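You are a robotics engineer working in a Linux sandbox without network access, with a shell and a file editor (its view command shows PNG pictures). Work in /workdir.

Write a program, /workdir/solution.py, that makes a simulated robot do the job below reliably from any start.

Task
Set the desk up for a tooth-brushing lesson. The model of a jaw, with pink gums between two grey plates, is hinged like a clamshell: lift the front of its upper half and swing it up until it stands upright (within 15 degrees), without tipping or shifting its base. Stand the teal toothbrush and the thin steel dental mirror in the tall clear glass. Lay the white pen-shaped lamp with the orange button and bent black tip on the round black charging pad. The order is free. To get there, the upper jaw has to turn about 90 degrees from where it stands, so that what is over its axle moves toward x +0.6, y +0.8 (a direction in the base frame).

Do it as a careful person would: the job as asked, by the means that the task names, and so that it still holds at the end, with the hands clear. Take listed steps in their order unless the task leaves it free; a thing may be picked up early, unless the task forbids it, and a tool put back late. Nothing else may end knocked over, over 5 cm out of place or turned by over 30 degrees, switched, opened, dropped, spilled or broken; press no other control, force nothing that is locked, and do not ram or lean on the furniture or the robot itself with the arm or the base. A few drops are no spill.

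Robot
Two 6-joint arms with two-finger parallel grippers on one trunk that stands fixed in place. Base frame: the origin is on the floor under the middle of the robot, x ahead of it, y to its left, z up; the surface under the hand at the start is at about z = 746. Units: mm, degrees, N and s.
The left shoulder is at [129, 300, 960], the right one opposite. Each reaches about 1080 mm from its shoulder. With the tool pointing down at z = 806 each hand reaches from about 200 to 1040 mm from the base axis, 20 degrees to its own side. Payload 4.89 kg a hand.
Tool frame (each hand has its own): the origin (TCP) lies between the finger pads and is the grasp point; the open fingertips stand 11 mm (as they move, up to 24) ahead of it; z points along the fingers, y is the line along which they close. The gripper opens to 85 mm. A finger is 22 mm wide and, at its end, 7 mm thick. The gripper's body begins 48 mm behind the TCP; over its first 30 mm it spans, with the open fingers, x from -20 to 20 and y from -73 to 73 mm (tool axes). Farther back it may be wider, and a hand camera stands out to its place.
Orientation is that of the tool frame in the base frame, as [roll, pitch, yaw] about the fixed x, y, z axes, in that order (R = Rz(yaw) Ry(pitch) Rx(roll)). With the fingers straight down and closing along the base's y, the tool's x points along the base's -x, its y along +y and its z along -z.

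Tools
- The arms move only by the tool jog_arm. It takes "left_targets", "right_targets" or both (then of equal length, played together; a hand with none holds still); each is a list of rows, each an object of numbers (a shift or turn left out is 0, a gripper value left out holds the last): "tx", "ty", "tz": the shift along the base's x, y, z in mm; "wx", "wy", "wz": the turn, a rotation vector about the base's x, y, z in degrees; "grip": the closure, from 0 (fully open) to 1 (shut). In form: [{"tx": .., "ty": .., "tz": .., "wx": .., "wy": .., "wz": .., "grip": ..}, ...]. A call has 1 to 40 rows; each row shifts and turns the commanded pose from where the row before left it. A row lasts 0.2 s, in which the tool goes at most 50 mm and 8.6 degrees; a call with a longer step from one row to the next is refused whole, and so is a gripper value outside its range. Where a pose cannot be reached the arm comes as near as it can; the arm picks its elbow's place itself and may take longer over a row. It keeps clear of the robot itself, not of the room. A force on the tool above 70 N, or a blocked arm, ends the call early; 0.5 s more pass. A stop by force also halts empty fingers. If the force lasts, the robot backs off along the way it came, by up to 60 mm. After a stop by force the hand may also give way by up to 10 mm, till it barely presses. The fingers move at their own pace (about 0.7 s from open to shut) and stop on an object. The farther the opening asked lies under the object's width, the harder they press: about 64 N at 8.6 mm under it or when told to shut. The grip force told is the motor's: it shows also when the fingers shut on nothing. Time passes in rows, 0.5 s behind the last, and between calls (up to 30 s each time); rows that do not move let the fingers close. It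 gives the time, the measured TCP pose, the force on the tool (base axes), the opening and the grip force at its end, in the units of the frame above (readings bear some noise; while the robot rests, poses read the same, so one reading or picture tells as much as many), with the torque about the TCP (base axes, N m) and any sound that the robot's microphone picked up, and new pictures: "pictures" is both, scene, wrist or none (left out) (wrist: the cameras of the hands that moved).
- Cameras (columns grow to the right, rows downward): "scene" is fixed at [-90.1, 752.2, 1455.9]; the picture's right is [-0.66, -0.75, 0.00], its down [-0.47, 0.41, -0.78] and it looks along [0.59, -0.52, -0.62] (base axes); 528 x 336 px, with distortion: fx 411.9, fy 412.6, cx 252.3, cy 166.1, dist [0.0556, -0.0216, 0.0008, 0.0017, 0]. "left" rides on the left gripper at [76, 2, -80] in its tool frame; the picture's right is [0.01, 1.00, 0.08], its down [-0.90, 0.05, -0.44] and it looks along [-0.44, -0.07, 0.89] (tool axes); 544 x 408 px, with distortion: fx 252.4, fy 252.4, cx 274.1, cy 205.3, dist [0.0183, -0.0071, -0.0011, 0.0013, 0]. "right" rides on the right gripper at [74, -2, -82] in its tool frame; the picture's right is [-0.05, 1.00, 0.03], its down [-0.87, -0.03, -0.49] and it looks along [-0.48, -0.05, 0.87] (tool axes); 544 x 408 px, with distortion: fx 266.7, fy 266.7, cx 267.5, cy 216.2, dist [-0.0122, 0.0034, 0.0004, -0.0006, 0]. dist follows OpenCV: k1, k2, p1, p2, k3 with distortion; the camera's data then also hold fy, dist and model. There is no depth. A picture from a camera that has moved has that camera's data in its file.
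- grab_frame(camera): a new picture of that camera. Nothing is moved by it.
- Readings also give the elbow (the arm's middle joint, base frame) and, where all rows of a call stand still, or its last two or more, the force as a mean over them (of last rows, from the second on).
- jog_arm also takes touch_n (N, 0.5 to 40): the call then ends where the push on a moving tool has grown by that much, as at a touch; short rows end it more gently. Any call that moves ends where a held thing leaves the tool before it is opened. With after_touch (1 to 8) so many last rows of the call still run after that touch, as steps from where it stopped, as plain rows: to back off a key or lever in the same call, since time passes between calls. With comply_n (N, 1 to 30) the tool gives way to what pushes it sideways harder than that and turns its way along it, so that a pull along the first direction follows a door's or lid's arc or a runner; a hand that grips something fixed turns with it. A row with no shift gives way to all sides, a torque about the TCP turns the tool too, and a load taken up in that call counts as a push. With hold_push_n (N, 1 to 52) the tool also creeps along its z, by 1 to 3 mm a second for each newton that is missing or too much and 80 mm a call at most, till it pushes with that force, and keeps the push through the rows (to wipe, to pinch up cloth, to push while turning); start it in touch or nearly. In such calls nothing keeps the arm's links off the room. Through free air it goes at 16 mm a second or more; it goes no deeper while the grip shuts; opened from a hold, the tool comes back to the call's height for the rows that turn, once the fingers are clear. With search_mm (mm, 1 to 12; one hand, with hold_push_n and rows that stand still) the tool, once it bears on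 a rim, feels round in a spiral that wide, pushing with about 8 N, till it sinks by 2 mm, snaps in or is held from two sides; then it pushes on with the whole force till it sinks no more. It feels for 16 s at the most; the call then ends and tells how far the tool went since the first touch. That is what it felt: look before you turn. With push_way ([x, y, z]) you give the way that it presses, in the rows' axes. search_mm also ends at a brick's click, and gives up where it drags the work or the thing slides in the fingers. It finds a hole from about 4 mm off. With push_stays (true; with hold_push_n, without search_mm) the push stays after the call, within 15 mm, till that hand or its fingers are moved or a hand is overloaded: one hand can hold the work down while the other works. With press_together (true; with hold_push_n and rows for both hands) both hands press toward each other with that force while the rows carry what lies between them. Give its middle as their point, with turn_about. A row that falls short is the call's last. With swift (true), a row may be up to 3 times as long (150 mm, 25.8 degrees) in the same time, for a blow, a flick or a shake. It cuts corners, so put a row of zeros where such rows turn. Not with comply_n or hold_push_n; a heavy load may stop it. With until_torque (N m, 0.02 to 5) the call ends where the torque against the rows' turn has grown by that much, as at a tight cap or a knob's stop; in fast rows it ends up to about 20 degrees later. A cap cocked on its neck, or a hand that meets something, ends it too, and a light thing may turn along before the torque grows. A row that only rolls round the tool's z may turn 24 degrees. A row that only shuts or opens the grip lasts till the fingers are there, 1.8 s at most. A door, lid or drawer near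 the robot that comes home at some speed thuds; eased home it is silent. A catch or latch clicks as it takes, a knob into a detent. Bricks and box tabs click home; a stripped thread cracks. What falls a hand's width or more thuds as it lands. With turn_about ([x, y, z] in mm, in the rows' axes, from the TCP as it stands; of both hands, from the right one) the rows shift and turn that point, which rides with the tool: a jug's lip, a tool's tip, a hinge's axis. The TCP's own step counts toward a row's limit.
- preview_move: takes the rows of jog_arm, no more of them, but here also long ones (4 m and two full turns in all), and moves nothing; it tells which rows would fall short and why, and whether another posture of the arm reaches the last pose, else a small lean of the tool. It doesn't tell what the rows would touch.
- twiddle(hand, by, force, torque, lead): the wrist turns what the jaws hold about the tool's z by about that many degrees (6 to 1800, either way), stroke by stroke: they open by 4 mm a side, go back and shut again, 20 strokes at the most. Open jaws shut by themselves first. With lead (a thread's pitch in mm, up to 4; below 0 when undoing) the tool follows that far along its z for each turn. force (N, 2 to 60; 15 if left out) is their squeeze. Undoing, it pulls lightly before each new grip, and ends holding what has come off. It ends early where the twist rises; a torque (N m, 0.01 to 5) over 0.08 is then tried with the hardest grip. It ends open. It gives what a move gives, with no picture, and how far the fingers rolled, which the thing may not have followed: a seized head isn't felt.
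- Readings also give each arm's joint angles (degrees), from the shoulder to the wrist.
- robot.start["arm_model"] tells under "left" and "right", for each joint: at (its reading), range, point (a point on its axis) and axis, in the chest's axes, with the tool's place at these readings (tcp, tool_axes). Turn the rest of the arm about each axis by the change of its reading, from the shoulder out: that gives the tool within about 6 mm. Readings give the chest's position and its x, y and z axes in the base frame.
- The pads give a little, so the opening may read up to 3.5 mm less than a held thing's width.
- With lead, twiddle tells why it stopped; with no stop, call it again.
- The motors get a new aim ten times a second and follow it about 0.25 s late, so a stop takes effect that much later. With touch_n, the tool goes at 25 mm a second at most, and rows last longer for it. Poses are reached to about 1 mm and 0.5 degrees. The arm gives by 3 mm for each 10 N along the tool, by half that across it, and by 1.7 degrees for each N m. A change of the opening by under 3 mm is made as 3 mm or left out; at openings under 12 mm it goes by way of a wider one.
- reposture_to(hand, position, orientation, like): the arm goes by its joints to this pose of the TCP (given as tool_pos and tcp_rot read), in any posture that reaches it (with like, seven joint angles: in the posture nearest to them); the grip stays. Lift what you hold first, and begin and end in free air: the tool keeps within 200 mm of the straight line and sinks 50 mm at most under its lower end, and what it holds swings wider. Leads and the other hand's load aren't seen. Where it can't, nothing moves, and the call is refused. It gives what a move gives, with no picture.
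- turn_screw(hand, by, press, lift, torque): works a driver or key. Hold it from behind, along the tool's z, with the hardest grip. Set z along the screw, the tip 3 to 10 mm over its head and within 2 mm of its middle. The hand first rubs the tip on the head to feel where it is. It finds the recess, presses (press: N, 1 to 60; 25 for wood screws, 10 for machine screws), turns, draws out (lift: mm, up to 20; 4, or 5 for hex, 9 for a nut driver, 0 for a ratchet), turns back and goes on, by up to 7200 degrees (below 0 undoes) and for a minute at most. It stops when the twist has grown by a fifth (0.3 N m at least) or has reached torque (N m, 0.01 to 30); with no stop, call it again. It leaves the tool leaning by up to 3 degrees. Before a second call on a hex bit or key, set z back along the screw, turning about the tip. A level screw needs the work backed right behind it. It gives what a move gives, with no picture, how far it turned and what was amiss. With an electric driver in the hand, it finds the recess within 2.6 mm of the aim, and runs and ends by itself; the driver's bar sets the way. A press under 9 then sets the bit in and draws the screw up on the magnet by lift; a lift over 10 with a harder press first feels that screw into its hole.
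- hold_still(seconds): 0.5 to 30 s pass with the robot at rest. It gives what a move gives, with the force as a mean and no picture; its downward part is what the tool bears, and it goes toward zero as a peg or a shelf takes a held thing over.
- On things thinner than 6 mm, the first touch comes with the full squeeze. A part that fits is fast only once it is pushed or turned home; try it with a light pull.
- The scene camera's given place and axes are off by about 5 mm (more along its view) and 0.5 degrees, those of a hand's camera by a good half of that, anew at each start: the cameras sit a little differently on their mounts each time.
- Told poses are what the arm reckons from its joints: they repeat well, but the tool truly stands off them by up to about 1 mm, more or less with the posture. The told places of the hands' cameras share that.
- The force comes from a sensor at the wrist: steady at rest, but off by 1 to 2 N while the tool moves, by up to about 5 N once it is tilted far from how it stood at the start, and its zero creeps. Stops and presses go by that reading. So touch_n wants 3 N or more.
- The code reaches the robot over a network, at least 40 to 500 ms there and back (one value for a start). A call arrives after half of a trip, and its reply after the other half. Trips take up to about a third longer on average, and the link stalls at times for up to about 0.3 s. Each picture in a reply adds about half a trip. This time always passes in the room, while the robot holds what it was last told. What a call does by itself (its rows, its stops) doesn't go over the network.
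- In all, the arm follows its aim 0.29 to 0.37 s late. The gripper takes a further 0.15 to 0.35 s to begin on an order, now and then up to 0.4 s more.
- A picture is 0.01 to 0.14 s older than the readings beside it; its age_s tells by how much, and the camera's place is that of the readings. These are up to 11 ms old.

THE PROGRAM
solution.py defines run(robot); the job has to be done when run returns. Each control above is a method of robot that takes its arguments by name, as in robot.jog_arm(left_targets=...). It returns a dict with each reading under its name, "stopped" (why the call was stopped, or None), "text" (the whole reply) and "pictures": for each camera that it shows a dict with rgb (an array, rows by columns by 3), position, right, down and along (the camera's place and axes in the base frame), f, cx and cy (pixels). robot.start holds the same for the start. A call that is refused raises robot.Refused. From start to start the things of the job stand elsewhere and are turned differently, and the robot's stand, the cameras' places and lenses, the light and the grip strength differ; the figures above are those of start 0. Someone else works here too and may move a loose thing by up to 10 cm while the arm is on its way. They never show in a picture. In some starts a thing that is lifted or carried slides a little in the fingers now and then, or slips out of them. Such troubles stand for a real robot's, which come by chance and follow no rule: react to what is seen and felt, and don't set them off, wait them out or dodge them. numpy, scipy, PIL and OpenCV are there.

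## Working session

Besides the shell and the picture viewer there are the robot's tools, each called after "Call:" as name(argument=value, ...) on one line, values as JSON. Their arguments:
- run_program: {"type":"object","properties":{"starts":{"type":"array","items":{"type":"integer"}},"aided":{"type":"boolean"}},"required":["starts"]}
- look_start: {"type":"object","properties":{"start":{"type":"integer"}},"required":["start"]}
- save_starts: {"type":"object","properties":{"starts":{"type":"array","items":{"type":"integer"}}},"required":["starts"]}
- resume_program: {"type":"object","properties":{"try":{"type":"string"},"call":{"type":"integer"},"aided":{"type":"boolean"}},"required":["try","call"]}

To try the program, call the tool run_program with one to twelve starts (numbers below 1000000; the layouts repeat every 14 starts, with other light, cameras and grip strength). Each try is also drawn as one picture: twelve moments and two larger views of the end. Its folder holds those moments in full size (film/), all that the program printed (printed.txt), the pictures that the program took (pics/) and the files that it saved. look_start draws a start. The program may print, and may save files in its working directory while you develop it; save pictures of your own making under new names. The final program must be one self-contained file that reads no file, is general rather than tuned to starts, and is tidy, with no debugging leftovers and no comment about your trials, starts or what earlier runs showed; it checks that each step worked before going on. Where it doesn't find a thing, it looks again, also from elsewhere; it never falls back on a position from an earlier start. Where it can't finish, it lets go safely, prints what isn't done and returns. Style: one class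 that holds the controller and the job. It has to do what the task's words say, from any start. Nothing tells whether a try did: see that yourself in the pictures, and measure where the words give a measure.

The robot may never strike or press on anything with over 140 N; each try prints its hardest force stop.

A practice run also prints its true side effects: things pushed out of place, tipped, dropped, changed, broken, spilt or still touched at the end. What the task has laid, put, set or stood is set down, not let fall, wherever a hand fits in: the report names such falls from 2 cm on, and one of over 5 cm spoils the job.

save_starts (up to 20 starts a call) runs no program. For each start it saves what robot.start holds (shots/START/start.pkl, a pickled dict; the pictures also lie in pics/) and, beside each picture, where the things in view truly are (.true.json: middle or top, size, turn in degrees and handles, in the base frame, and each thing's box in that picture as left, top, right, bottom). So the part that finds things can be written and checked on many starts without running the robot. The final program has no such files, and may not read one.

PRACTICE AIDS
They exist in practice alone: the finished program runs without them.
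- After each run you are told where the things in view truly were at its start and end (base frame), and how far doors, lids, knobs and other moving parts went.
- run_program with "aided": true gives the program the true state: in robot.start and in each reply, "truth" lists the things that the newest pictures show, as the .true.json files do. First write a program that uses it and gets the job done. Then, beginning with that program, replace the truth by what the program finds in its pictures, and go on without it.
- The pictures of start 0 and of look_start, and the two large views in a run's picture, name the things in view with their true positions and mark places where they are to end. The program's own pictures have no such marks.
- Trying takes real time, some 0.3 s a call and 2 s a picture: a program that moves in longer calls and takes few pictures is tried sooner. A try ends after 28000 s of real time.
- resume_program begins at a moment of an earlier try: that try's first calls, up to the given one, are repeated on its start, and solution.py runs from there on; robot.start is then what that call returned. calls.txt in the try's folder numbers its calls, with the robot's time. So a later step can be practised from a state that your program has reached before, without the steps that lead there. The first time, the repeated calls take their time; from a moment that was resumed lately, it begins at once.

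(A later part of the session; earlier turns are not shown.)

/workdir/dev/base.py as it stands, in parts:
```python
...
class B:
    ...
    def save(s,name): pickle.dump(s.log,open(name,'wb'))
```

```bash
cd /workdir && cat dev/p2_vision.py
```

```text
# ---------------------------------------------------------------- outlines
# An outline is rows of: point (3), tangent (3), bulge, kind (2), side. Seen from above, the thing
# lies left of the tangent. A bulge moves the point sideways as seen, onto the silhouette of a round
# body. Some edges show only on the side near the camera (side 1) or only on the far side (-1).

# Kinds of edge: the tint is higher or lower inside than outside, there is any edge, or there is none.
HIGHER, LOWER, ANY, NONE = (0.3, 0.7), (0.3, -0.7), (1.0, 0.0), (-1.0, 0.0)


def line(start, end, count, kind, bulge=0.0, side=0):
    start, end = np.array(start, float), np.array(end, float)
    return np.column_stack([np.linspace(start, end, count), np.tile(unit(end - start), (count, 1)),
                            np.broadcast_to(bulge, count), np.tile((*kind, side), (count, 1))])


def tube(start, end, radii, count, kind):
    radii = np.linspace(*np.broadcast_to(radii, 2), count)
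    return np.vstack([line(start, end, count, kind, radii), line(end, start, count, kind, radii[::-1])])


def ring(middle, radii, count, kind, bulge=0.0, side=0, degrees=(0, 360)):
    angle = np.radians(np.linspace(*degrees, 2 * count + 1)[1::2])
    outward = np.column_stack([np.cos(angle), np.sin(angle), 0 * angle])
    return np.column_stack([middle + radii * outward, unit(radii * np.cross(EZ, outward)),
                            np.tile((bulge, *kind, side), (count, 1))])


def plate(x_range, half_width, z, spacing, kind, bulge=0.0, side=0):
    corners = np.array([(x, y * half_width, z) for x, y in zip(np.repeat(x_range, 2), (1, -1, -1, 1))])
    return np.vstack([line(corner + 3 * unit(run), corner + run - 3 * unit(run),
                           int(np.linalg.norm(run) / spacing), kind, bulge, side)
                      for corner, run in zip(corners, np.roll(corners, -1, axis=0) - corners)])


def butt(x, half_width, count, kind, bulge):
    """The end of a long thing: its rear end, or with a half width below 0 its front end."""
    return line((x, half_width, 0), (x, -half_width, 0), count, kind, bulge)


def appearance(level, tint, enough, *parts):
    """How a thing looks: the height of its main outline in its own frame, the weights of log red,
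    green and blue that set it off, the agreement at which it counts as seen, and its outline."""
    outline = np.vstack(parts)
    middle = (outline[:, :3].min(axis=0) + outline[:, :3].max(axis=0)) / 2
    return Record(level=level, tint=tint, enough=enough, outline=outline, middle=middle)


ROUND_THINGS = ("glass", "pad")
UPPER_RIM = ((0, 26, 8), (-89, 26, 8), (-89, -26, 8), (0, -26, 8))
LOWER_JAW = (plate((-90.6, 7), 40.7, -39.6, 6, HIGHER, 2, side=1),
             ring((-31.5, 0, -32), (52, 35, 0), 36, LOWER, side=1, degrees=(95, 265)))
BRUSH_HANDLE = (tube((5, 0, 0), (115, 0, 0), 6, 22, HIGHER), butt(2, 3, 7, HIGHER, 2),
                tube((124, 0, -3), (150, 0, -3), 2.7, 9, HIGHER), tube((-14, 0, 0), (-4, 0, 0), 6, 3, NONE))
LAMP_BUTTON, LAMP_TIP = ring((35, 0, 12.4), 6.7, 12, LOWER), tube((70, 0, 0), (112, 0, 0), 3.8, 9, LOWER)
LOOKS = {
    "desk": appearance(0, (0, 0.5, 0), 0, line((DESK_FRONT, 800, 0), (DESK_FRONT, -400, 0), 120, HIGHER)),
    "pad": appearance(PAD_HEIGHT, (-1.2, 0, 0.7), 0.5, ring(10 * EZ, PAD_RADIUS, 90, HIGHER)),
    "tray": appearance(13, (0, 0, 0), 0.45, plate((-59, 59), 99, 13, 6, ANY)),
    "jaw": appearance(
        8.6, (-0.8, 0, 1), 0.45,
        plate((-90.8, 6.6), 27.5, 8.6, 5, HIGHER, 1.8), ring(KNOB, 8.5, 30, ANY, 2), *LOWER_JAW),
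    "upper jaw": appearance(
        8.6, (-0.8, 0, 1), 0.15, tube(KNOB - 2 * EZ, KNOB + 2 * EZ, 10.3, 3, ANY),
        *(tube(start, end, 3.5, 16, HIGHER) for start, end in zip(UPPER_RIM, UPPER_RIM[1:]))),
    "lower jaw": appearance(-39.6, (-0.8, 0, 1), 0.5, *LOWER_JAW),
    "glass": appearance(
        GLASS_HEIGHT, (-1.6, 0, 1.6), 0.36,
        tube((0, 0, 6), (0, 0, 134), (GLASS_FOOT_RADIUS, GLASS_RIM_RADIUS), 16, HIGHER),
        ring(GLASS_HEIGHT * EZ, GLASS_RIM_RADIUS, 60, HIGHER, side=-1),
        ring(EZ, GLASS_FOOT_RADIUS, 24, HIGHER, side=1)),
    "lamp": appearance(
        0, (-0.2, 0, 0.7), 0.5,
        tube((-57, 0, 1), (57, 0, 1), 12.3, 20, HIGHER), butt(-60, 6, 6, HIGHER, 5), butt(60, -6, 6, HIGHER, 5),
        LAMP_BUTTON, LAMP_TIP),
    "held lamp": appearance(
        0, (-0.2, 0, 0.7), 0.3,
        tube((-57, 0, 0), (57, 0, 0), 11.8, 20, ANY), butt(-60, 6, 6, ANY, 5), butt(60, -6, 6, ANY, 5), LAMP_TIP,
        *(line((x, 0, -6), (x, 0, 6), 6, ANY) for x in (-65, 65))),
    "lamp's top": appearance(0, (-0.2, 0, 0.7), 0, LAMP_BUTTON, tube((123, -4, 0), (132, -14, 0), 3.9, 4, LOWER)),
    "toothbrush": appearance(0, (-0.6, 0.6, 0), 0.45, *BRUSH_HANDLE, plate((157, 178), 4.8, 9, 3.5, ANY)),
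    "held toothbrush": appearance(
        0, (-0.6, 0.6, 0), 0.3, *BRUSH_HANDLE, line((0, 0, -3), (0, 0, 3), 7, ANY),
        line((179, 0, -4), (179, 0, 8), 6, ANY), butt(179, -4, 5, ANY, 0)),
    "mirror": appearance(
        0, (0, 0.3, 0.3), 0.42,
        tube((2, 0, 0), (106, 0, 0), 3.3, 22, HIGHER), butt(1, 2, 5, HIGHER, 1),
        tube((110, 0, 0), (127, 0, 0), 1.5, 4, HIGHER), ring((140, 0, -1), 10.2, 28, ANY),
        *(tube((x, 0, 0), (x + 12, 0, 0), 3.3, 3, NONE) for x in (-17, 134, 155))),
    "held mirror": appearance(
        0, (0, 0, 0), 0.2,
        tube((2, 0, 0), (106, 0, 0), 3.4, 22, ANY), butt(0, 2, 5, ANY, 0), line((0, 0, -2), (0, 0, 2), 5, ANY),
        tube((110, 0, 0), (127, 0, 0), 1.5, 6, ANY), ring((140, 0, -1), 10.3, 20, ANY),
        tube((-16, 0, 0), (-4, 0, 0), 3.4, 4, NONE)),
    "standing mirror": appearance(
        0, (0, 0, 0), 0.3,
        tube((80, 0, 0), (106, 0, 0), 3.3, 7, ANY), tube((110, 0, 0), (127, 0, 0), 1.5, 6, ANY),
        ring((140, 0, 0), 9, 30, ANY, 1.5)),
    "standing toothbrush": appearance(
        0, (-0.6, 0.6, 0), 0.4,
        tube((60, 0, 0), (115, 0, 0), 6, 10, HIGHER), tube((124, 0, -3), (150, 0, -3), 2.7, 12, HIGHER)),
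}


# ---------------------------------------------------------------- pictures

def camera_pose(picture):
    pose = shift(*picture["position"])
    pose[:3, :3] = np.column_stack([picture["right"], picture["down"], picture["along"]])
    return pose


def make_view(camera, picture, correction, robot_balls):
    """A picture made ready for use: undistorted, in log colours, with the robot masked out."""
    lens = np.array([[picture["f"], 0, picture["cx"]], [0, picture.get("fy", picture["f"]), picture["cy"]],
                     [0, 0, 1]])
    rgb = np.asarray(picture["rgb"], np.float32)
    maps = cv2.initUndistortRectifyMap(lens, np.array(picture.get("dist", np.zeros(5)), float), None, lens,
                                       rgb.shape[1::-1], cv2.CV_32FC1)
    rgb = cv2.remap(rgb, *maps, cv2.INTER_CUBIC, borderMode=cv2.BORDER_REPLICATE)
    told = camera_pose(picture)
    view = Record(camera=camera, lens=lens, told=told, pose=told @ correction, fields={},
                  colour=np.log(np.maximum(rgb, 0) + 10), clear=np.zeros(rgb.shape[:2], np.float32))
    view.clear[3:-3, 3:-3] = 1
    rim = ring(np.zeros(3), 1, 12, ANY)[:, :3]
    for *middle, radius in robot_balls:
        disc = carry(frame(middle, middle - view.pose[:3, 3], view.pose[:3, 0]), radius * rim)
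        pixels = project(view, disc)
        if pixels.min() > -3000 and np.linalg.norm(middle - view.pose[:3, 3]) > radius + 20:
            cv2.fillConvexPoly(view.clear, pixels.astype(np.int32), 0)
    return view


def project(view, points):
    local = (points - view.pose[:3, 3]) @ (view.pose[:3, :3] @ view.lens.T)
    return np.where(local[..., 2:] > 15, local[..., :2] / np.maximum(local[..., 2:], 15), -1e4)


def on_level(pose, lens, pixels, height):
    """Where the rays through these pixels meet a level plane."""
    rays = np.column_stack([pixels, np.ones(len(pixels))]) @ inverse(lens).T @ pose[:3, :3].T
    return pose[:3, 3] + rays * (height - pose[2, 3]) / rays[:, 2:]


def sample(image, pixels):
    return cv2.remap(image, pixels.astype(np.float32), None, cv2.INTER_LINEAR)


def edge_field(colour, tint):
    """Per pixel: the edge's direction, doubled, and the tint's slope, each at most 1 long."""
    smooth = cv2.GaussianBlur(colour, (0, 0), 0.7)
    dx, dy = cv2.Sobel(smooth, -1, 1, 0, scale=1 / 8), cv2.Sobel(smooth, -1, 0, 1, scale=1 / 8)
    xx, yy, xy = (dx * dx).mean(axis=2), (dy * dy).mean(axis=2), (dx * dy).mean(axis=2)
    edge = np.dstack([xx - yy, 2 * xy]) / (xx + yy + 0.04 ** 2)[..., None]
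    slope = np.dstack([dx @ np.float32(tint), dy @ np.float32(tint)])
    return np.dstack([edge, slope / np.sqrt(np.sum(slope ** 2, axis=2, keepdims=True) + 0.04 ** 2)])


def edge_weights(inward, outline):
    """What an edge field is multiplied with to tell how well it agrees with an outline."""
    x, y, plain, signed = inward[..., 0], inward[..., 1], outline[:, 7], outline[:, 8]
    return np.stack([plain * (x * x - y * y), plain * 2 * x * y, signed * x, signed * y], axis=-1)


def agreement(views, name, poses, blur=0.0):
    """For each pose, how well the pictures show the thing's outline there: 0 not at all, 1 fully."""
    if len(poses) > 1500:
        return np.concatenate([agreement(views, name, half, blur) for half in np.array_split(poses, 2)])
    look = LOOKS[name]
    bulge, side = look.outline[:, 6], look.outline[:, 9]
    points = carry(poses, look.outline[:, :3])
    tangents = look.outline[:, 3:6] @ np.swapaxes(poses[:, :3, :3], 1, 2)
    total = most = 0
    for view in views:
        if (look.tint, blur) not in view.fields:
            field = edge_field(view.colour, look.tint) * view.clear[..., None]
            view.fields[look.tint, blur] = cv2.GaussianBlur(field, (0, 0), blur) if blur else field
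        sight = points - view.pose[:3, 3]
        across = np.cross(sight, tangents)
        span = np.linalg.norm(across, axis=2)
        edge = points + across * (bulge / np.sqrt(np.maximum(span ** 2 - bulge ** 2, 1)))[..., None]
        share = span / np.linalg.norm(sight, axis=2) * (side * across[..., 2] <= 0)
        pixels = project(view, edge)
        inward = unit(project(view, edge + tangents) - pixels)[..., ::-1] * (1, -1)
        found = sample(view.fields[look.tint, blur], pixels) * edge_weights(inward, look.outline)
        total = total + np.sum(share * found.sum(axis=2), axis=1)
        most = most + np.sum(share * (0.4 + 0.6 * sample(view.clear, pixels)), axis=1)
    return total / (most + 1)


def displaced(pose, changes, pivot):
    """The pose after each of the changes (shift, rotation vector in degrees) in the pivot's frame."""
    moves = np.tile(np.eye(4), (len(changes), 1, 1))
    moves[:, :3, :3] = Rotation.from_rotvec(changes[:, 3:], degrees=True).as_matrix()
    moves[:, :3, 3] = changes[:, :3]
    return pivot @ moves @ inverse(pivot) @ pose


def fit(views, name, pose, reach, step, pivot=None):
    """The pose within reach (x, y, z and three turns, in the pivot's frame) that suits the pictures best."""
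    if pivot is None:
        pivot = pose @ shift(*LOOKS[name].middle)
    reach = np.array(reach, float)
    step = np.where(reach > 0, step, 0.0)
    grid = np.array(list(product(*[np.arange(-(r // s), r // s + 1) * s if r else [0.0]
                                   for r, s in zip(reach, step)])))
    nudges = np.array(list(product(*[(0, -s, s) if s else [0.0] for s in step])))

    def scores(changes, blur):
        too_far = np.any(np.abs(changes) > reach + step, axis=1)
        return agreement(views, name, displaced(pose, changes, pivot), blur) - too_far

    coarse, results = scores(grid, 1.5), []
    for _ in range(3):
        change = grid[np.argmax(coarse)]
        coarse[np.all(np.abs(grid - change) <= 1.5 * step, axis=1)] = -1
        for size in (0.6, 0.6, 0.4, 0.4, 0.25, 0.15, 0.1):
            fine = scores(change + size * nudges, 0.0)
            change = change + size * nudges[np.argmax(fine)]
        results.append((fine.max(), change))
    score, change = max(results, key=lambda result: result[0])
    return Record(pose=displaced(pose, change[None], pivot)[0], score=score)


def level_grid(origin, low, high, pitch):
    """Points (rows along y, columns along x) that cover a rectangle of a frame's xy plane."""
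    x, y = np.meshgrid(np.arange(low[0], high[0], pitch), np.arange(low[1], high[1], pitch))
    return np.dstack([x, y, 0 * x]) @ origin[:3, :3].T + origin[:3, 3]


def peaks_of(scores, width, count):
    """The (row, column) of the highest local maxima."""
    peaks = np.argwhere(scores == ndimage.maximum_filter(scores, width))
    return peaks[np.argsort(-scores[tuple(peaks.T)])[:count]]


def search_upright(views, name, origin, low, high, count):
    """The likeliest poses of a tall round thing that stands in a rectangle of the origin's xy plane."""
    grid = level_grid(origin, low, high, 5.0)
    poses = np.tile(np.eye(4), grid.shape[:2] + (1, 1))
    poses[..., :3, 3] = grid
    scores = agreement(views, name, poses.reshape(-1, 4, 4), 1.5).reshape(grid.shape[:2])
    return poses[tuple(peaks_of(scores, 5, count).T)]


def search_flat(views, name, origin, low, high, pitch, yaws, count):
    """The likeliest poses of a flat thing whose frame lies in a rectangle of the origin's xy plane."""
    look = LOOKS[name]
    grid = level_grid(origin @ shift(z=look.level), low, high, pitch)
    field = seen = 0
    for view in views:
        pixels = project(view, grid)
        clear = cv2.erode(sample(view.clear, pixels), np.ones((5, 5)))[..., None]
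        field, seen = field + clear * edge_field(sample(view.colour, pixels), look.tint), seen + clear
    field = cv2.GaussianBlur(field / (seen + 0.5), (0, 0), 0.8)
    middle = look.middle * (1, 1, 0)
    inward = np.cross(EZ, look.outline[:, 3:6])
    points = look.outline[:, :3] - middle - look.outline[:, 6:7] * inward
    border = int(np.abs(points[:, :2]).max() / pitch)
    size = [fft.next_fast_len(length + border, True) for length in field.shape[:2]]
    spectrum = fft.rfft2(np.moveaxis(field, 2, 0), size)
    best, best_yaw = np.full((2,) + field.shape[:2], -np.inf)
    for yaw in yaws:
        spin = turn(EZ, yaw)
        x, y = np.rint(carry(spin, points)[:, :2] / pitch).astype(int).T
        kernel = np.zeros(size + [4], np.float32)
        np.add.at(kernel, (-y, -x), edge_weights(carry(spin, inward), look.outline))
        match = fft.irfft2(np.sum(spectrum * fft.rfft2(np.moveaxis(kernel, 2, 0)), axis=0), size)
        match = match[:best.shape[0], :best.shape[1]]
        best_yaw[match > best] = yaw
        best = np.maximum(best, match)
    return np.array([flat_pose(*grid[row, column] - look.level * EZ, yaw_of(origin) + best_yaw[row, column])
                     @ shift(*-middle) for row, column in peaks_of(best, int(14 / pitch), count)])


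def settle(views, name, pose):
    """The best fit for a resting thing that is within a few mm of the given pose."""
    return fit(views, name, pose, (6, 4, 3, 0, 0, 0 if name in ROUND_THINGS else 3), (2, 2, 3, 0, 0, 1))


def settle_aslant(views, name, pose):
    """The same for a long thing that may have fallen across something."""
    return fit(views, name, pose, (2, 4, 9, 0, 9, 1), (2, 2, 3, 0, 3, 1))


def find(views, name, origin, low, high, vacant):
    """The fits, best first, for a thing that rests in a vacant place of a rectangle of the origin's xy plane."""
    def best(poses, blur, count):
        scores = agreement(views, name, poses, blur) * vacant(name, poses)
        return [settle(views, name, pose) for pose in poses[np.argsort(-scores)[:count]]]

    if name == "glass":
        guesses = search_upright(views, name, origin, low, high, 4)
    else:
        guesses = search_flat(views, name, origin, low, high, 2.0, [0] if name == "pad" else range(0, 360, 2), 40)
    found = best(guesses, 1.5, 4)
    if name not in ROUND_THINGS:
        half_turn = flat_pose(2 * LOOKS[name].middle[0], 0, 0, 180)
        slides = np.array([way @ shift(along) for way in (np.eye(4), half_turn) for along in range(-100, 101, 2)])
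        found = [best(first.pose @ slides, 0.0, 1)[0] for first in found]
    return sorted(found, key=lambda result: -result.score)


def lamp_roll(views, pose):
    """By how many degrees the lamp has rolled from lying with its button up."""
    return max((0, 90, 180, 270),
               key=lambda roll: fit(views, "lamp's top", pose @ turn(EX, roll), (2, 2, 2, 0, 0, 0), 1.0).score)


def find_capsules(views, desk):
    """The middles of the small purple things that lie about on the desk."""
    grid = level_grid(desk @ shift(z=7), *WORK_AREA, 3.0)
    purple = seen = 0
    for view in views:
        pixels = project(view, grid)
        red, green, blue = np.moveaxis(sample(view.colour, pixels), 2, 0)
        clear = sample(view.clear, pixels)
        purple, seen = purple + clear * (blue > green + 0.05) * (red > green + 0.1), seen + clear
    labels, count = ndimage.label(ndimage.binary_opening(purple > 0.4 * seen + 0.1))
    return [grid[labels == label].mean(axis=0) for label in range(1, count + 1)]


def wood_grain(view, grid):
    """The view's fine texture on a grid of the desk's top, and where it shows bare wood."""
    pixels = project(view, grid)
    colour, clear = sample(view.colour, pixels), sample(view.clear, pixels) > 0.99
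    soft = cv2.GaussianBlur(colour, (0, 0), 1.5)
    hue = soft[..., :2] - soft[..., 1:]
    usual = np.median(hue[clear], axis=0) if clear.any() else 0
    grey = colour.mean(axis=2)
    grain = cv2.GaussianBlur(grey, (0, 0), 0.8) - cv2.GaussianBlur(grey, (0, 0), 3.5)
    return np.clip(grain, -0.06, 0.06), clear & (np.linalg.norm(hue - usual, axis=2) < 0.13)


def grain_matches(first, second, slack):
    """Patches of wood seen in two views: where each lies in both, and how firmly in each direction."""
    (one, one_bare), (two, two_bare) = first, second
    half = 16
    bare = cv2.blur((one_bare & two_bare).astype(np.float32), (2 * half + 6,) * 2) > 0.97
    edge = half + slack
    for row, column in product(range(edge, one.shape[0] - edge, 20), range(edge, one.shape[1] - edge, 20)):
        if not bare[row, column]:
            continue
        match = cv2.matchTemplate(two[row - edge:row + edge + 1, column - edge:column + edge + 1],
                                  one[row - half:row + half + 1, column - half:column + half + 1],
                                  cv2.TM_CCOEFF_NORMED)
        y, x = np.unravel_index(np.argmax(match), match.shape)
        if match[y, x] < 0.6 or not (0 < x < 2 * slack and 0 < y < 2 * slack):
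            continue
        near = match[y - 1:y + 2, x - 1:x + 2].astype(float)
        twist = (near[0, 2] + near[2, 0] - near[0, 0] - near[2, 2]) / 4
        curve = np.array([[near[1] @ (-1, 2, -1), twist], [twist, near[:, 1] @ (-1, 2, -1)]])
        if np.linalg.eigvalsh(curve)[0] > 0.004:
            offset = np.linalg.solve(curve, [near[1] @ (-0.5, 0, 0.5), near[:, 1] @ (-0.5, 0, 0.5)])
            yield (column, row), offset + (column + x - slack, row + y - slack), np.linalg.cholesky(curve)


def calibrate(views, desk):
    """Finds the desk's height and how the hand cameras truly sit, by making the grain of all views agree."""
    def corrections(values):
        return dict(zip(HANDS, displaced(np.eye(4), values[1:].reshape(2, 6), np.eye(4))))

    def misfit(values):
        fixes, errors = corrections(values), []
        for pair, pixels, firmness in pairs:
            one, two = (on_level(view.told @ fixes[view.camera], view.lens, seen, desk[2, 3] + values[0])
                        for view, seen in zip(pair, pixels))
            errors.append(np.einsum("ni,nij->nj", (one - two) @ desk[:3, :2], firmness).ravel())
        return np.concatenate(errors + [0.3 * values / ([20] + 2 * [3, 3, 4, 0.3, 0.3, 0.3])])

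    values, low, pitch = np.zeros(13), np.array([DESK_FRONT - 15, -170]), 1.25
    for slack, tolerance in ((14, 0.5), (4, 0.15)):
        top = shift(z=values[0]) @ desk
        grid = level_grid(top, low, (330, 840), pitch)
        grains, pairs = [wood_grain(view, grid) for view in views], []
        for i, k in combinations(range(len(views)), 2):
            matches = list(grain_matches(grains[i], grains[k], slack))
            if matches:
                *cells, firmness = map(np.array, zip(*matches))
                pixels = [project(view, carry(top, np.pad(low + pitch * cell, ((0, 0), (0, 1)))))
                          for view, cell in zip((views[i], views[k]), cells)]
                pairs.append(((views[i], views[k]), pixels, firmness))
        for loss in ("soft_l1", "cauchy"):
            values = optimize.least_squares(misfit, values, loss=loss, f_scale=tolerance).x
        for view in views:
            view.pose = view.told @ corrections(values)[view.camera]
    return Record(desk=shift(z=values[0]) @ desk, corrections=corrections(values),
                  support=np.sum(np.abs(misfit(values)) < 0.3) // 2)


def desk_frame(views, pad):
    """The desk's frame, from the middle of the charging pad and the desk's front edge."""
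    facing = flat_pose(*pad, np.degrees(np.arctan2(pad[1], pad[0])))
    edge = fit(views, "desk", facing, (8, 0, 0, 0, 0, 65), (4, 0, 0, 0, 0, 1), pivot=facing)
    return flat_pose(*pad, yaw_of(edge.pose))


def find_pad(views, height):
    """The best fit for the charging pad in any one view, on a top of about the given height."""
    return max((fit([view], "pad", guess, (6, 6, 12, 0, 0, 0), (3, 3, 6, 0, 0, 0)) for view in views
                for guess in search_flat([view], "pad", shift(z=height), (150, -1100), (1250, 1100), 3.0, [0], 2)),
               key=lambda found: found.score)
```

```bash
cd /workdir && ls runs/022_start74/pics/*.png | xargs -n1 basename | tr '\n' ' ' | cut -c1-900; echo; ls runs/022_start69/pics/*.png | xargs -n1 basename | tr '\n' ' ' | cut -c1-1700; cat runs/022_start74/pics/098_right.json; python - <<'E'
from PIL import Image
import glob
fs=[glob.glob(f'/workdir/runs/022_start74/pics/{n:03d}_*.png')[0] for n in (98,101,104,107)]
im=Image.new('RGB',(1632,1224))
for i,f in enumerate(fs): im.paste(Image.open(f).resize((816,612),Image.BICUBIC),(816*(i%2),612*(i//2)))
im.save('/tmp/a.png')
E
```

```text
000_left.png 000_right.png 000_scene.png 001_left.png 002_right.png 003_scene.png 007_left.png 011_left.png 015_left.png 018_right.png 026_right.png 030_right.png 034_right.png 037_right.png 041_right.png 062_right.png 065_right.png 069_right.png 072_right.png 076_right.png 090_right.png 093_right.png 096_right.png 100_right.png 104_right.png 120_right.png 123_right.png 127_right.png 130_right.png 139_left.png 142_left.png 146_left.png 149_right.png 152_right.png 156_right.png 163_right.png 166_right.png 169_right.png 174_right.png 177_right.png 180_right.png 184_right.png 187_right.png 190_right.png 194_right.png 197_right.png 200_left.png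 203_left.png 207_left.png 210_right.png 217_right.png 220_right.png 223_right.png 226_right.png 230_right.png 233_right.png 236_right.png 239_right.png 242_right.png 245_right.png 249_right.png 252_right.png 255_right.png 258_left.png 261_left.png 265

000_left.png 000_right.png 000_scene.png 001_left.png 002_right.png 003_scene.png 006_left.png 010_left.png 016_left.png 022_right.png 028_right.png 032_right.png 036_right.png 040_right.png 044_right.png 066_right.png 070_right.png 073_left.png 079_left.png 085_right.png 100_right.png 103_right.png 106_left.png 110_left.png 113_left.png 130_left.png 134_left.png 137_left.png 140_left.png 144_left.png 147_left.png 150_left.png 156_right.png 161_right.png 165_right.png 168_left.png 171_left.png 176_left.png 179_left.png 184_right.png 189_right.png 195_left.png 198_left.png 201_left.png 204_left.png 208_left.png 211_left.png 214_left.png 217_left.png 221_right.png 226_right.png 230_right.png 233_left.png 236_left.png 239_left.png 242_left.png 248_right.png 251_right.png 257_left.png 260_left.png 263_left.png 266_right.png 272_left.png 275_left.png 278_left.png 281_left.png 286_right.png 292_right.png 295_right.png 298_left.png 301_left.png 305_left.png 308_left.png 311_left.png 314_left.png 317_left.png 320_left.png 324_right.png 327_right.png 330_right.png 333_left.png 336_left.png 342_left.png 345_right.png 350_right.png 353_right.png 357_left.png 360_left.png 363_left.png 366_left.png 369_left.png 372_left.png 376_left.png 379_left.png 382_right.png 385_right.png 388_right.png 391_left.png 394_left.png 400_left.png 403_right.png 408_right.png 411_right.png 414_left.png 418_left.png 421_left.png 424_left.png 427_left.png 439_right.png 440_left.png 454_left.png 455_right.png 458_left.png 459_right.png 466_left.png 467_right.png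 475_left.png 478_left.png 484_right.png 489_right.png 492_right.png 497_left.png 509_right.png 510_left.png 524_left.png 525_right.png 528_left.pngcat: runs/022_start74/pics/098_right.json: No such file or directory
Traceback (most recent call last):
  File "<stdin>", line 3, in <module>
IndexError: list index out of range
```

View /tmp/a.png

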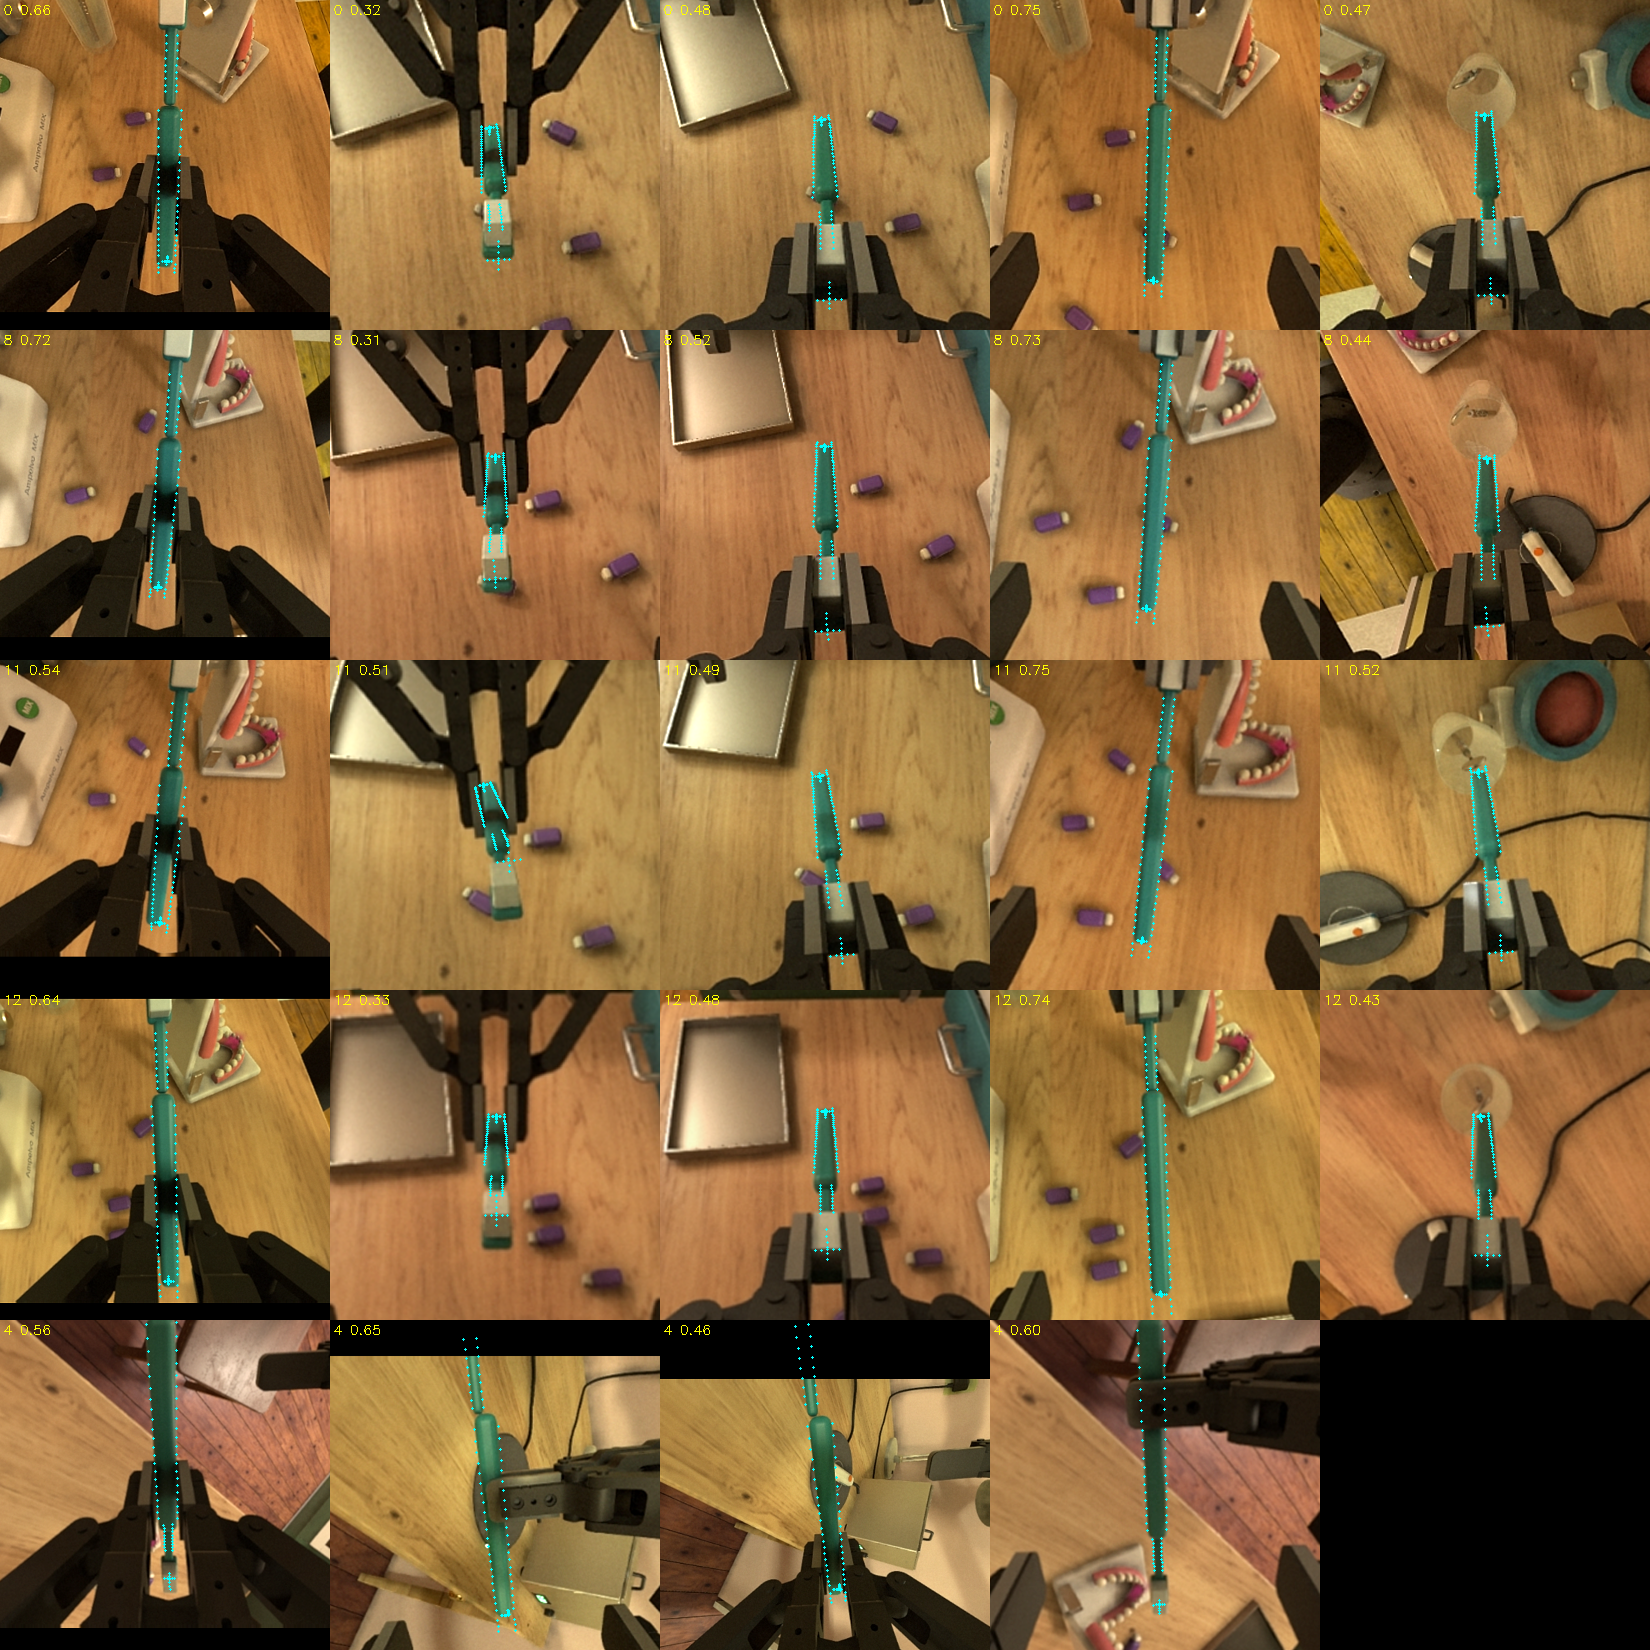

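```bash
cd /workdir && cat dev/p1_geo.py
```

```text
"""Sets the desk up for a tooth-brushing lesson.

The things are found by fitting their outlines to the hand cameras' pictures. The lamp is laid on its pad, and the
jaw is swung open by its upper plate. The mirror and the toothbrush are picked up across the handle, handed over so
that they are held by the head, and lowered into the glass till they stand on its bottom. Each step is checked by
sight and tried anew if it failed. Lengths are in mm and angles in degrees; poses are 4 x 4 matrices.
"""
from itertools import combinations, product
from types import SimpleNamespace as Record

import cv2
import numpy as np
from scipy import fft, ndimage, optimize
from scipy.spatial.transform import Rotation

HANDS = ("left", "right")
OTHER = {"left": "right", "right": "left"}
EX, EY, EZ = np.eye(3)
MOST_ROWS, REST = 40, {"tx": 0.0}

# The arms and grippers.
UPPER_ARM, FOREARM, WRIST_LINK, WRIST_OFFSET, TOOL_LENGTH = 425.0, 392.0, 100.0, 134.0, 242.0
FULL_OPENING, FINGERTIP, FINGER_HALF_WIDTH = 85.0, 24.0, 11.0
HANDOVER_OPENING, SIGHT_RANGE = 38.0, 1150.0
TRUNK = (((-90, -560, 0), (150, 560, 800)), ((-90, -40, 0), (-10, 40, 2000)))

# A long thing's frame lies on its axis, with x toward its head or tip and z up as it lies.
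# It is picked up at one of its grips (x) with the fingers leaning sideways by one of its leans,
# and taken from the other hand at one of its side grips or by the head. The best come first.
LONG_THINGS = {
    "lamp": Record(
        ends=(-65, 137), radius=12.0, axis_height=11.0, openings=(42, 34), widths=(19, 32),
        grips=(5, -8, 13, -20, -35, -50, 54), leans=(0, 8, 16, 24), side_grips=(5, 12, -10, -25, -38, -50, 55)),
    "toothbrush": Record(
        ends=(0, 180), radius=6.0, axis_height=5.5, openings=(28, 21), widths=(4, 18),
        grips=(80, 65, 95, 50, 35, 108, 20), leans=(0, 4, 8), side_grips=(80, 65, 95, 50, 105, 38, 26, 15),
        head_depth=24.0, head_rolls=(0, 180), foot_offset=8.0),
    "mirror": Record(
        ends=(0, 150), radius=3.5, axis_height=3.5, openings=(20, 14), widths=(1.5, 12),
        grips=(58, 72, 45, 86, 32, 18), leans=(0, 3), side_grips=(70, 80, 60, 90, 50, 98, 38, 26, 14),
        head_depth=14.0, head_rolls=(90, 270), foot_offset=10.0),
}
LAMP_BALANCE = 18.0

# The jaw's frame lies on its hinge, with y along the hinge and x away from the teeth.
HINGE_HEIGHT, KNOB = 46.0, np.array([-76.0, 0.0, 30.0])
PLATE_FRONT, CLEAR_OF_PLATE = (-80.0, 0.0, 8.0), (-15.0, 0.0, 50.0)
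PLATE_WIDTH, PLATE_OPENING, UPRIGHT = 59.0, 73.0, 90.0

# The frames of the glass, the pad and the tray lie on the desk, under their middles.
GLASS_HEIGHT, GLASS_FLOOR, FILLED_HEIGHT = 140.0, 9.5, 190.0
GLASS_FOOT_RADIUS, GLASS_RIM_RADIUS = 26.0, 30.0
PAD_RADIUS, PAD_HEIGHT = 83.0, 11.5
TRAY_HALF, TRAY_FLOOR, TRAY_HEIGHT = np.array([59.5, 99.5]), 4.0, 14.0

# The desk's frame lies on its top under the pad's middle, with x toward the wall.
DESK_FRONT, USUAL_DESK_HEIGHT = -155.0, 750.0
WORK_AREA = ((-230, -130), (330, 860))
KEEP_OUT = {
    "desk": ((DESK_FRONT, -460, -300), (450, 850, 0)),
    "wall": ((440, -2000, -800), (900, 3000, 2000)),
    "side wall": ((-700, -900, -800), (900, -490, 2000)),
    "shelf": ((210, -500, 620), (450, 850, 1000)),
    "shelf brackets": ((290, -500, 450), (450, 850, 620)),
    "bath": ((-145, -370, 0), (145, -175, 215)),
    "desk lamp": ((50, -400, 0), (450, -160, 560)),
    "wax pot": ((232, 190, 0), (360, 295, 90)),
    "mixer": ((170, 355, 0), (390, 535, 130)),
    "steriliser": ((175, 565, 0), (390, 795, 115)),
    "counter": ((-190, 885, -800), (450, 3000, 165)),
    "microwave": ((-20, 900, 0), (450, 3000, 2000)),
    "chair": ((-1500, 100, -800), (-680, 1500, 180)),
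}


# ---------------------------------------------------------------- poses

def unit(v):
    return v / np.maximum(np.linalg.norm(v, axis=-1, keepdims=True), 1e-9)


def both_signs(*values):
    return sorted({sign * value for value in values for sign in (1, -1)}, key=abs)


def shift(x=0.0, y=0.0, z=0.0):
    pose = np.eye(4)
    pose[:3, 3] = x, y, z
    return pose


def turn(axis, degrees):
    pose = np.eye(4)
    pose[:3, :3] = cv2.Rodrigues(np.radians(degrees) * np.asarray(axis, float))[0]
    return pose


def frame(origin, z, x):
    """The pose at origin whose z axis is z and whose x axis is as near to x as can be."""
    z = unit(z)
    x = unit(x - z * (x @ z))
    pose = shift(*origin)
    pose[:3, :3] = np.column_stack([x, np.cross(z, x), z])
    return pose


def flat_pose(x, y, z, yaw):
    return shift(x, y, z) @ turn(EZ, yaw)


def yaw_of(pose):
    return np.degrees(np.arctan2(pose[1, 0], pose[0, 0]))


def inverse(pose):
    return np.linalg.inv(pose)


def carry(poses, points):
    """Points (n, 3) given in one or many frames, told in the frame outside."""
    return np.asarray(points, float) @ np.swapaxes(poses[..., :3, :3], -1, -2) + poses[..., None, :3, 3]


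def steps_of(path):
    """The shifts and turns (rotation vectors, degrees) from each pose of a path to the next."""
    turns = path[1:, :3, :3] @ np.swapaxes(path[:-1, :3, :3], 1, 2)
    return np.diff(path[:, :3, 3], axis=0), Rotation.from_matrix(turns).as_rotvec(degrees=True)


def rows_of(path):
    return [dict(zip(("tx", "ty", "tz", "wx", "wy", "wz"), map(float, step))) for step in np.hstack(steps_of(path))]


def gap_between(start, goal):
    """How far two poses are apart, in mm and in degrees."""
    return [np.linalg.norm(step) for step in steps_of(np.array([start, goal]))]


def straight(start, goal, mm=25.0, degrees=5.0):
    """The shortest path between two poses, in steps no longer than those given."""
    (move,), (spin,) = steps_of(np.array([start, goal]))
    count = int(np.ceil(max(np.linalg.norm(move) / mm, np.linalg.norm(spin) / degrees, 1)))
    share = np.linspace(0, 1, count + 1)[:, None]
    path = np.tile(start, (count + 1, 1, 1))
    path[:, :3, :3] = Rotation.from_rotvec(share * spin, degrees=True).as_matrix() @ start[:3, :3]
    path[:, :3, 3] += share * move
    return path


# ---------------------------------------------------------------- arms and obstacles

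def posture(arm, poses):
    """Where the arm's joints lie for these tool poses, and whether it reaches them with ease."""
    pointing = poses[:, :3, 2]
    centre = poses[:, :3, 3] - TOOL_LENGTH * pointing
    away = centre - arm.base
    span = np.hypot(away[:, 0], away[:, 1])
    heading = np.arctan2(away[:, 1], away[:, 0]) \
        - np.arcsin(np.clip(arm.side * WRIST_OFFSET / span, -1, 1))
    ahead = np.column_stack([np.cos(heading), np.sin(heading), 0 * heading])
    across = np.cross(EZ, ahead)
    link = unit(np.cross(pointing, across))
    wrist = centre - WRIST_LINK * link
    out, up = np.sum((wrist - arm.base) * ahead, axis=1), wrist[:, 2] - arm.base[2]
    stretch = np.hypot(out, up)
    cosine = (UPPER_ARM ** 2 + stretch ** 2 - FOREARM ** 2) / (2 * UPPER_ARM * stretch)
    rise = (np.arctan2(up, out) + np.arccos(np.clip(cosine, -1, 1)))[:, None]
    elbow = arm.base + UPPER_ARM * (np.cos(rise) * ahead + np.sin(rise) * EZ)
    roll = np.degrees(np.arctan2(np.sum(link * poses[:, :3, 1], axis=1), -np.sum(link * poses[:, :3, 0], axis=1)))
    reached = (stretch < UPPER_ARM + FOREARM - 7) & (out > 170) & (np.abs(roll) < 168) \
        & (np.abs(np.sum(pointing * across, axis=1)) < 0.93)
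    return Record(centre=centre, wrist=wrist, elbow=elbow, link=link, roll=roll, inward=arm.side * across,
                  reached=reached)


def sweep(arm, start, goal, mm, degrees):
    """A straight path on which the wrist rolls the way round that its joint allows."""
    ends = np.array([start, goal])
    rolls = posture(arm, ends).roll
    count = 1
    while True:
        share = np.linspace(0, 1, count + 1)
        path = start + share[:, None, None] * (goal - start)
        pointing = path[:, :3, 2] = unit(path[:, :3, 2])
        link = posture(arm, path).link
        roll = np.radians(rolls[0] + share * (rolls[1] - rolls[0]))[:, None]
        path[:, :3, 0] = np.cross(link, pointing) * np.sin(roll) - link * np.cos(roll)
        path[:, :3, 1] = np.cross(pointing, path[:, :3, 0])
        moves, spins = (np.linalg.norm(step, axis=1).max() for step in steps_of(path))
        excess = max(moves / mm, spins / degrees, abs(rolls[1] - rolls[0]) / count / 90)
        if excess <= 1 or count > 200:
            return path
        count = int(np.ceil(count * excess))


def gripper_balls(opening):
    """Balls (x, y, z, radius) that cover the gripper and its camera, in the tool frame."""
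    half = opening / 2
    tip = FINGERTIP - 13 * (opening / FULL_OPENING) ** 3
    finger = [(x, half + 3.5, tip - back, 4) for x in (-8, 0, 8) for back in (4, 10)]
    finger += [(x, half + 7, tip - back, 8) for x in (-5, 5) for back in (22, 33)]
    finger += [(0, half + 16, tip - 50, 18), (0, half / 2 + 36, -45, 19), (0, half / 6 + 52, -65, 18)]
    body = [(0, 0, -60, 28), (0, 0, -95, 43), (0, 0, -135, 42), (0, 0, -175, 43), (0, 0, -215, 46),
            (0, 0, -262, 52), (88, 0, -98, 24), (58, 0, -108, 16), (-42, 0, -104, 27)]
    return np.array(finger + [(x, -y, z, r) for x, y, z, r in finger] + body, float)


def rod_balls(name, pose):
    """Balls that cover a long thing at the given pose."""
    thing = LONG_THINGS[name]
    along = np.linspace(thing.ends[0] + thing.radius, thing.ends[1] - thing.radius, 14)
    return np.column_stack([carry(pose, np.outer(along, EX)), np.full(len(along), thing.radius)])


def arm_balls(arm, poses, tool_balls):
    """The middles (poses, n, 3) and radii (n) of balls that cover the arm with its tool."""
    joints = posture(arm, poses)
    forearm_end = joints.wrist - WRIST_OFFSET * joints.inward
    upper_middle, upper_end = (p + 138 * joints.inward for p in ((arm.base + joints.elbow) / 2, joints.elbow))
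    links = [(joints.centre, joints.wrist - 20 * joints.link, 4, 52),
             (joints.wrist, forearm_end - 15 * joints.inward, 4, 54),
             (forearm_end, joints.elbow, 8, 56),
             (joints.elbow, upper_end + 20 * joints.inward, 3, 75),
             (upper_end, upper_middle, 4, 64)]
    middles = [carry(poses, tool_balls[:, :3])] + [np.linspace(a, b, n, axis=1) for a, b, n, _ in links]
    radii = [tool_balls[:, 3]] + [np.full(n, radius) for _, _, n, radius in links]
    return np.concatenate(middles, axis=1), np.concatenate(radii)


def least_gaps(one, other):
    """For each pose, the least distance between two sets of balls (middles, radii)."""
    spans = np.linalg.norm(one[0][:, :, None] - other[0][:, None], axis=-1)
    return (spans - one[1][:, None] - other[1]).min(axis=(1, 2))


def block(pose, low, high, rounding=0.0):
    """An obstacle: a box in the given frame, widened all round in x and y by rounding."""
    low, high = np.array(low, float), np.array(high, float)
    return Record(to_local=inverse(pose @ shift(*(low + high) / 2)), half=(high - low) / 2, rounding=rounding)


def blocks_of(name, pose, jaw_angle, in_glass):
    """The obstacles that a thing makes. in_glass tells the side to which each rod in the glass leans."""
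    if name == "glass":
        return [block(pose, (0, 0, 0), (0, 0, GLASS_HEIGHT), GLASS_RIM_RADIUS)] + [
            block(shift(*12 * side) @ pose, (0, 0, GLASS_HEIGHT), (0, 0, GLASS_FLOOR + LONG_THINGS[rod].ends[1]), 34)
            for rod, side in in_glass.items()]
    if name == "jaw":
        upper = pose @ turn(EY, jaw_angle)
        return [block(pose, (-93, -43, -HINGE_HEIGHT), (9, 43, -36)), block(pose, (-86, -37, -36), (9, 37, 4)),
                block(upper, (-86, -37, -22), (-28, 37, 4)), block(upper, (-93, -30, 4), (9, 30, 11)),
                block(upper @ shift(*KNOB), (0, 0, -20), (0, 0, 4), 10.5)]
    if name == "pad":
        return [block(pose, (0, 0, 0), (0, 0, PAD_HEIGHT), PAD_RADIUS + 2)]
    if name == "tray":
        walls = (((-1, -1), (-1, 1)), ((1, -1), (1, 1)), ((-1, -1), (1, -1)), ((-1, 1), (1, 1)))
        return [block(pose, (*TRAY_HALF * low, 0), (*TRAY_HALF * high, TRAY_HEIGHT), 0.7) for low, high in walls]
    thing = LONG_THINGS[name]
    return [block(pose, (thing.ends[0] + 4, 0, -thing.radius), (thing.ends[1] - 4, 0, thing.radius + 3), thing.radius)]


def distance_to(obstacle, points):
    outside = np.abs(carry(obstacle.to_local, points)) - obstacle.half
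    sideways = np.hypot(np.maximum(outside[..., 0], 0), np.maximum(outside[..., 1], 0))
    return np.hypot(np.maximum(sideways - obstacle.rounding, 0), np.maximum(outside[..., 2], 0))
```

```bash
cd /workdir && cat runs/022_start74/pics/120_right.json; cat > dev/sheet4.py <<'E'
import sys,glob
from PIL import Image
out=sys.argv[1]; fs=[]
for a in sys.argv[2:]:
    r,n=a.split(':'); fs.append(glob.glob(f'/workdir/runs/{r}/pics/{int(n):03d}_*.png')[0])
im=Image.new('RGB',(1632,612*((len(fs)+1)//2)))
for i,f in enumerate(fs): im.paste(Image.open(f).resize((816,612),Image.BICUBIC),(816*(i%2),612*(i//2)))
im.save(out)
E
python dev/sheet4.py /tmp/m74.png 022_start74:120 022_start74:123 022_start69:130 022_start69:134
```

```text
{"position": [925.4, -264.2, 968.9], "right": [0.2974, -0.9508, 0.0865], "down": [-0.9485, -0.3047, -0.0867], "along": [0.1087, -0.0562, -0.9924], "f": 254.2, "cx": 265.9, "cy": 196.0, "fy": 254.2, "dist": [0.0063, 0.0057, 0.0003, -0.001, 0], "model": "radial", "age_s": 0.023}
```

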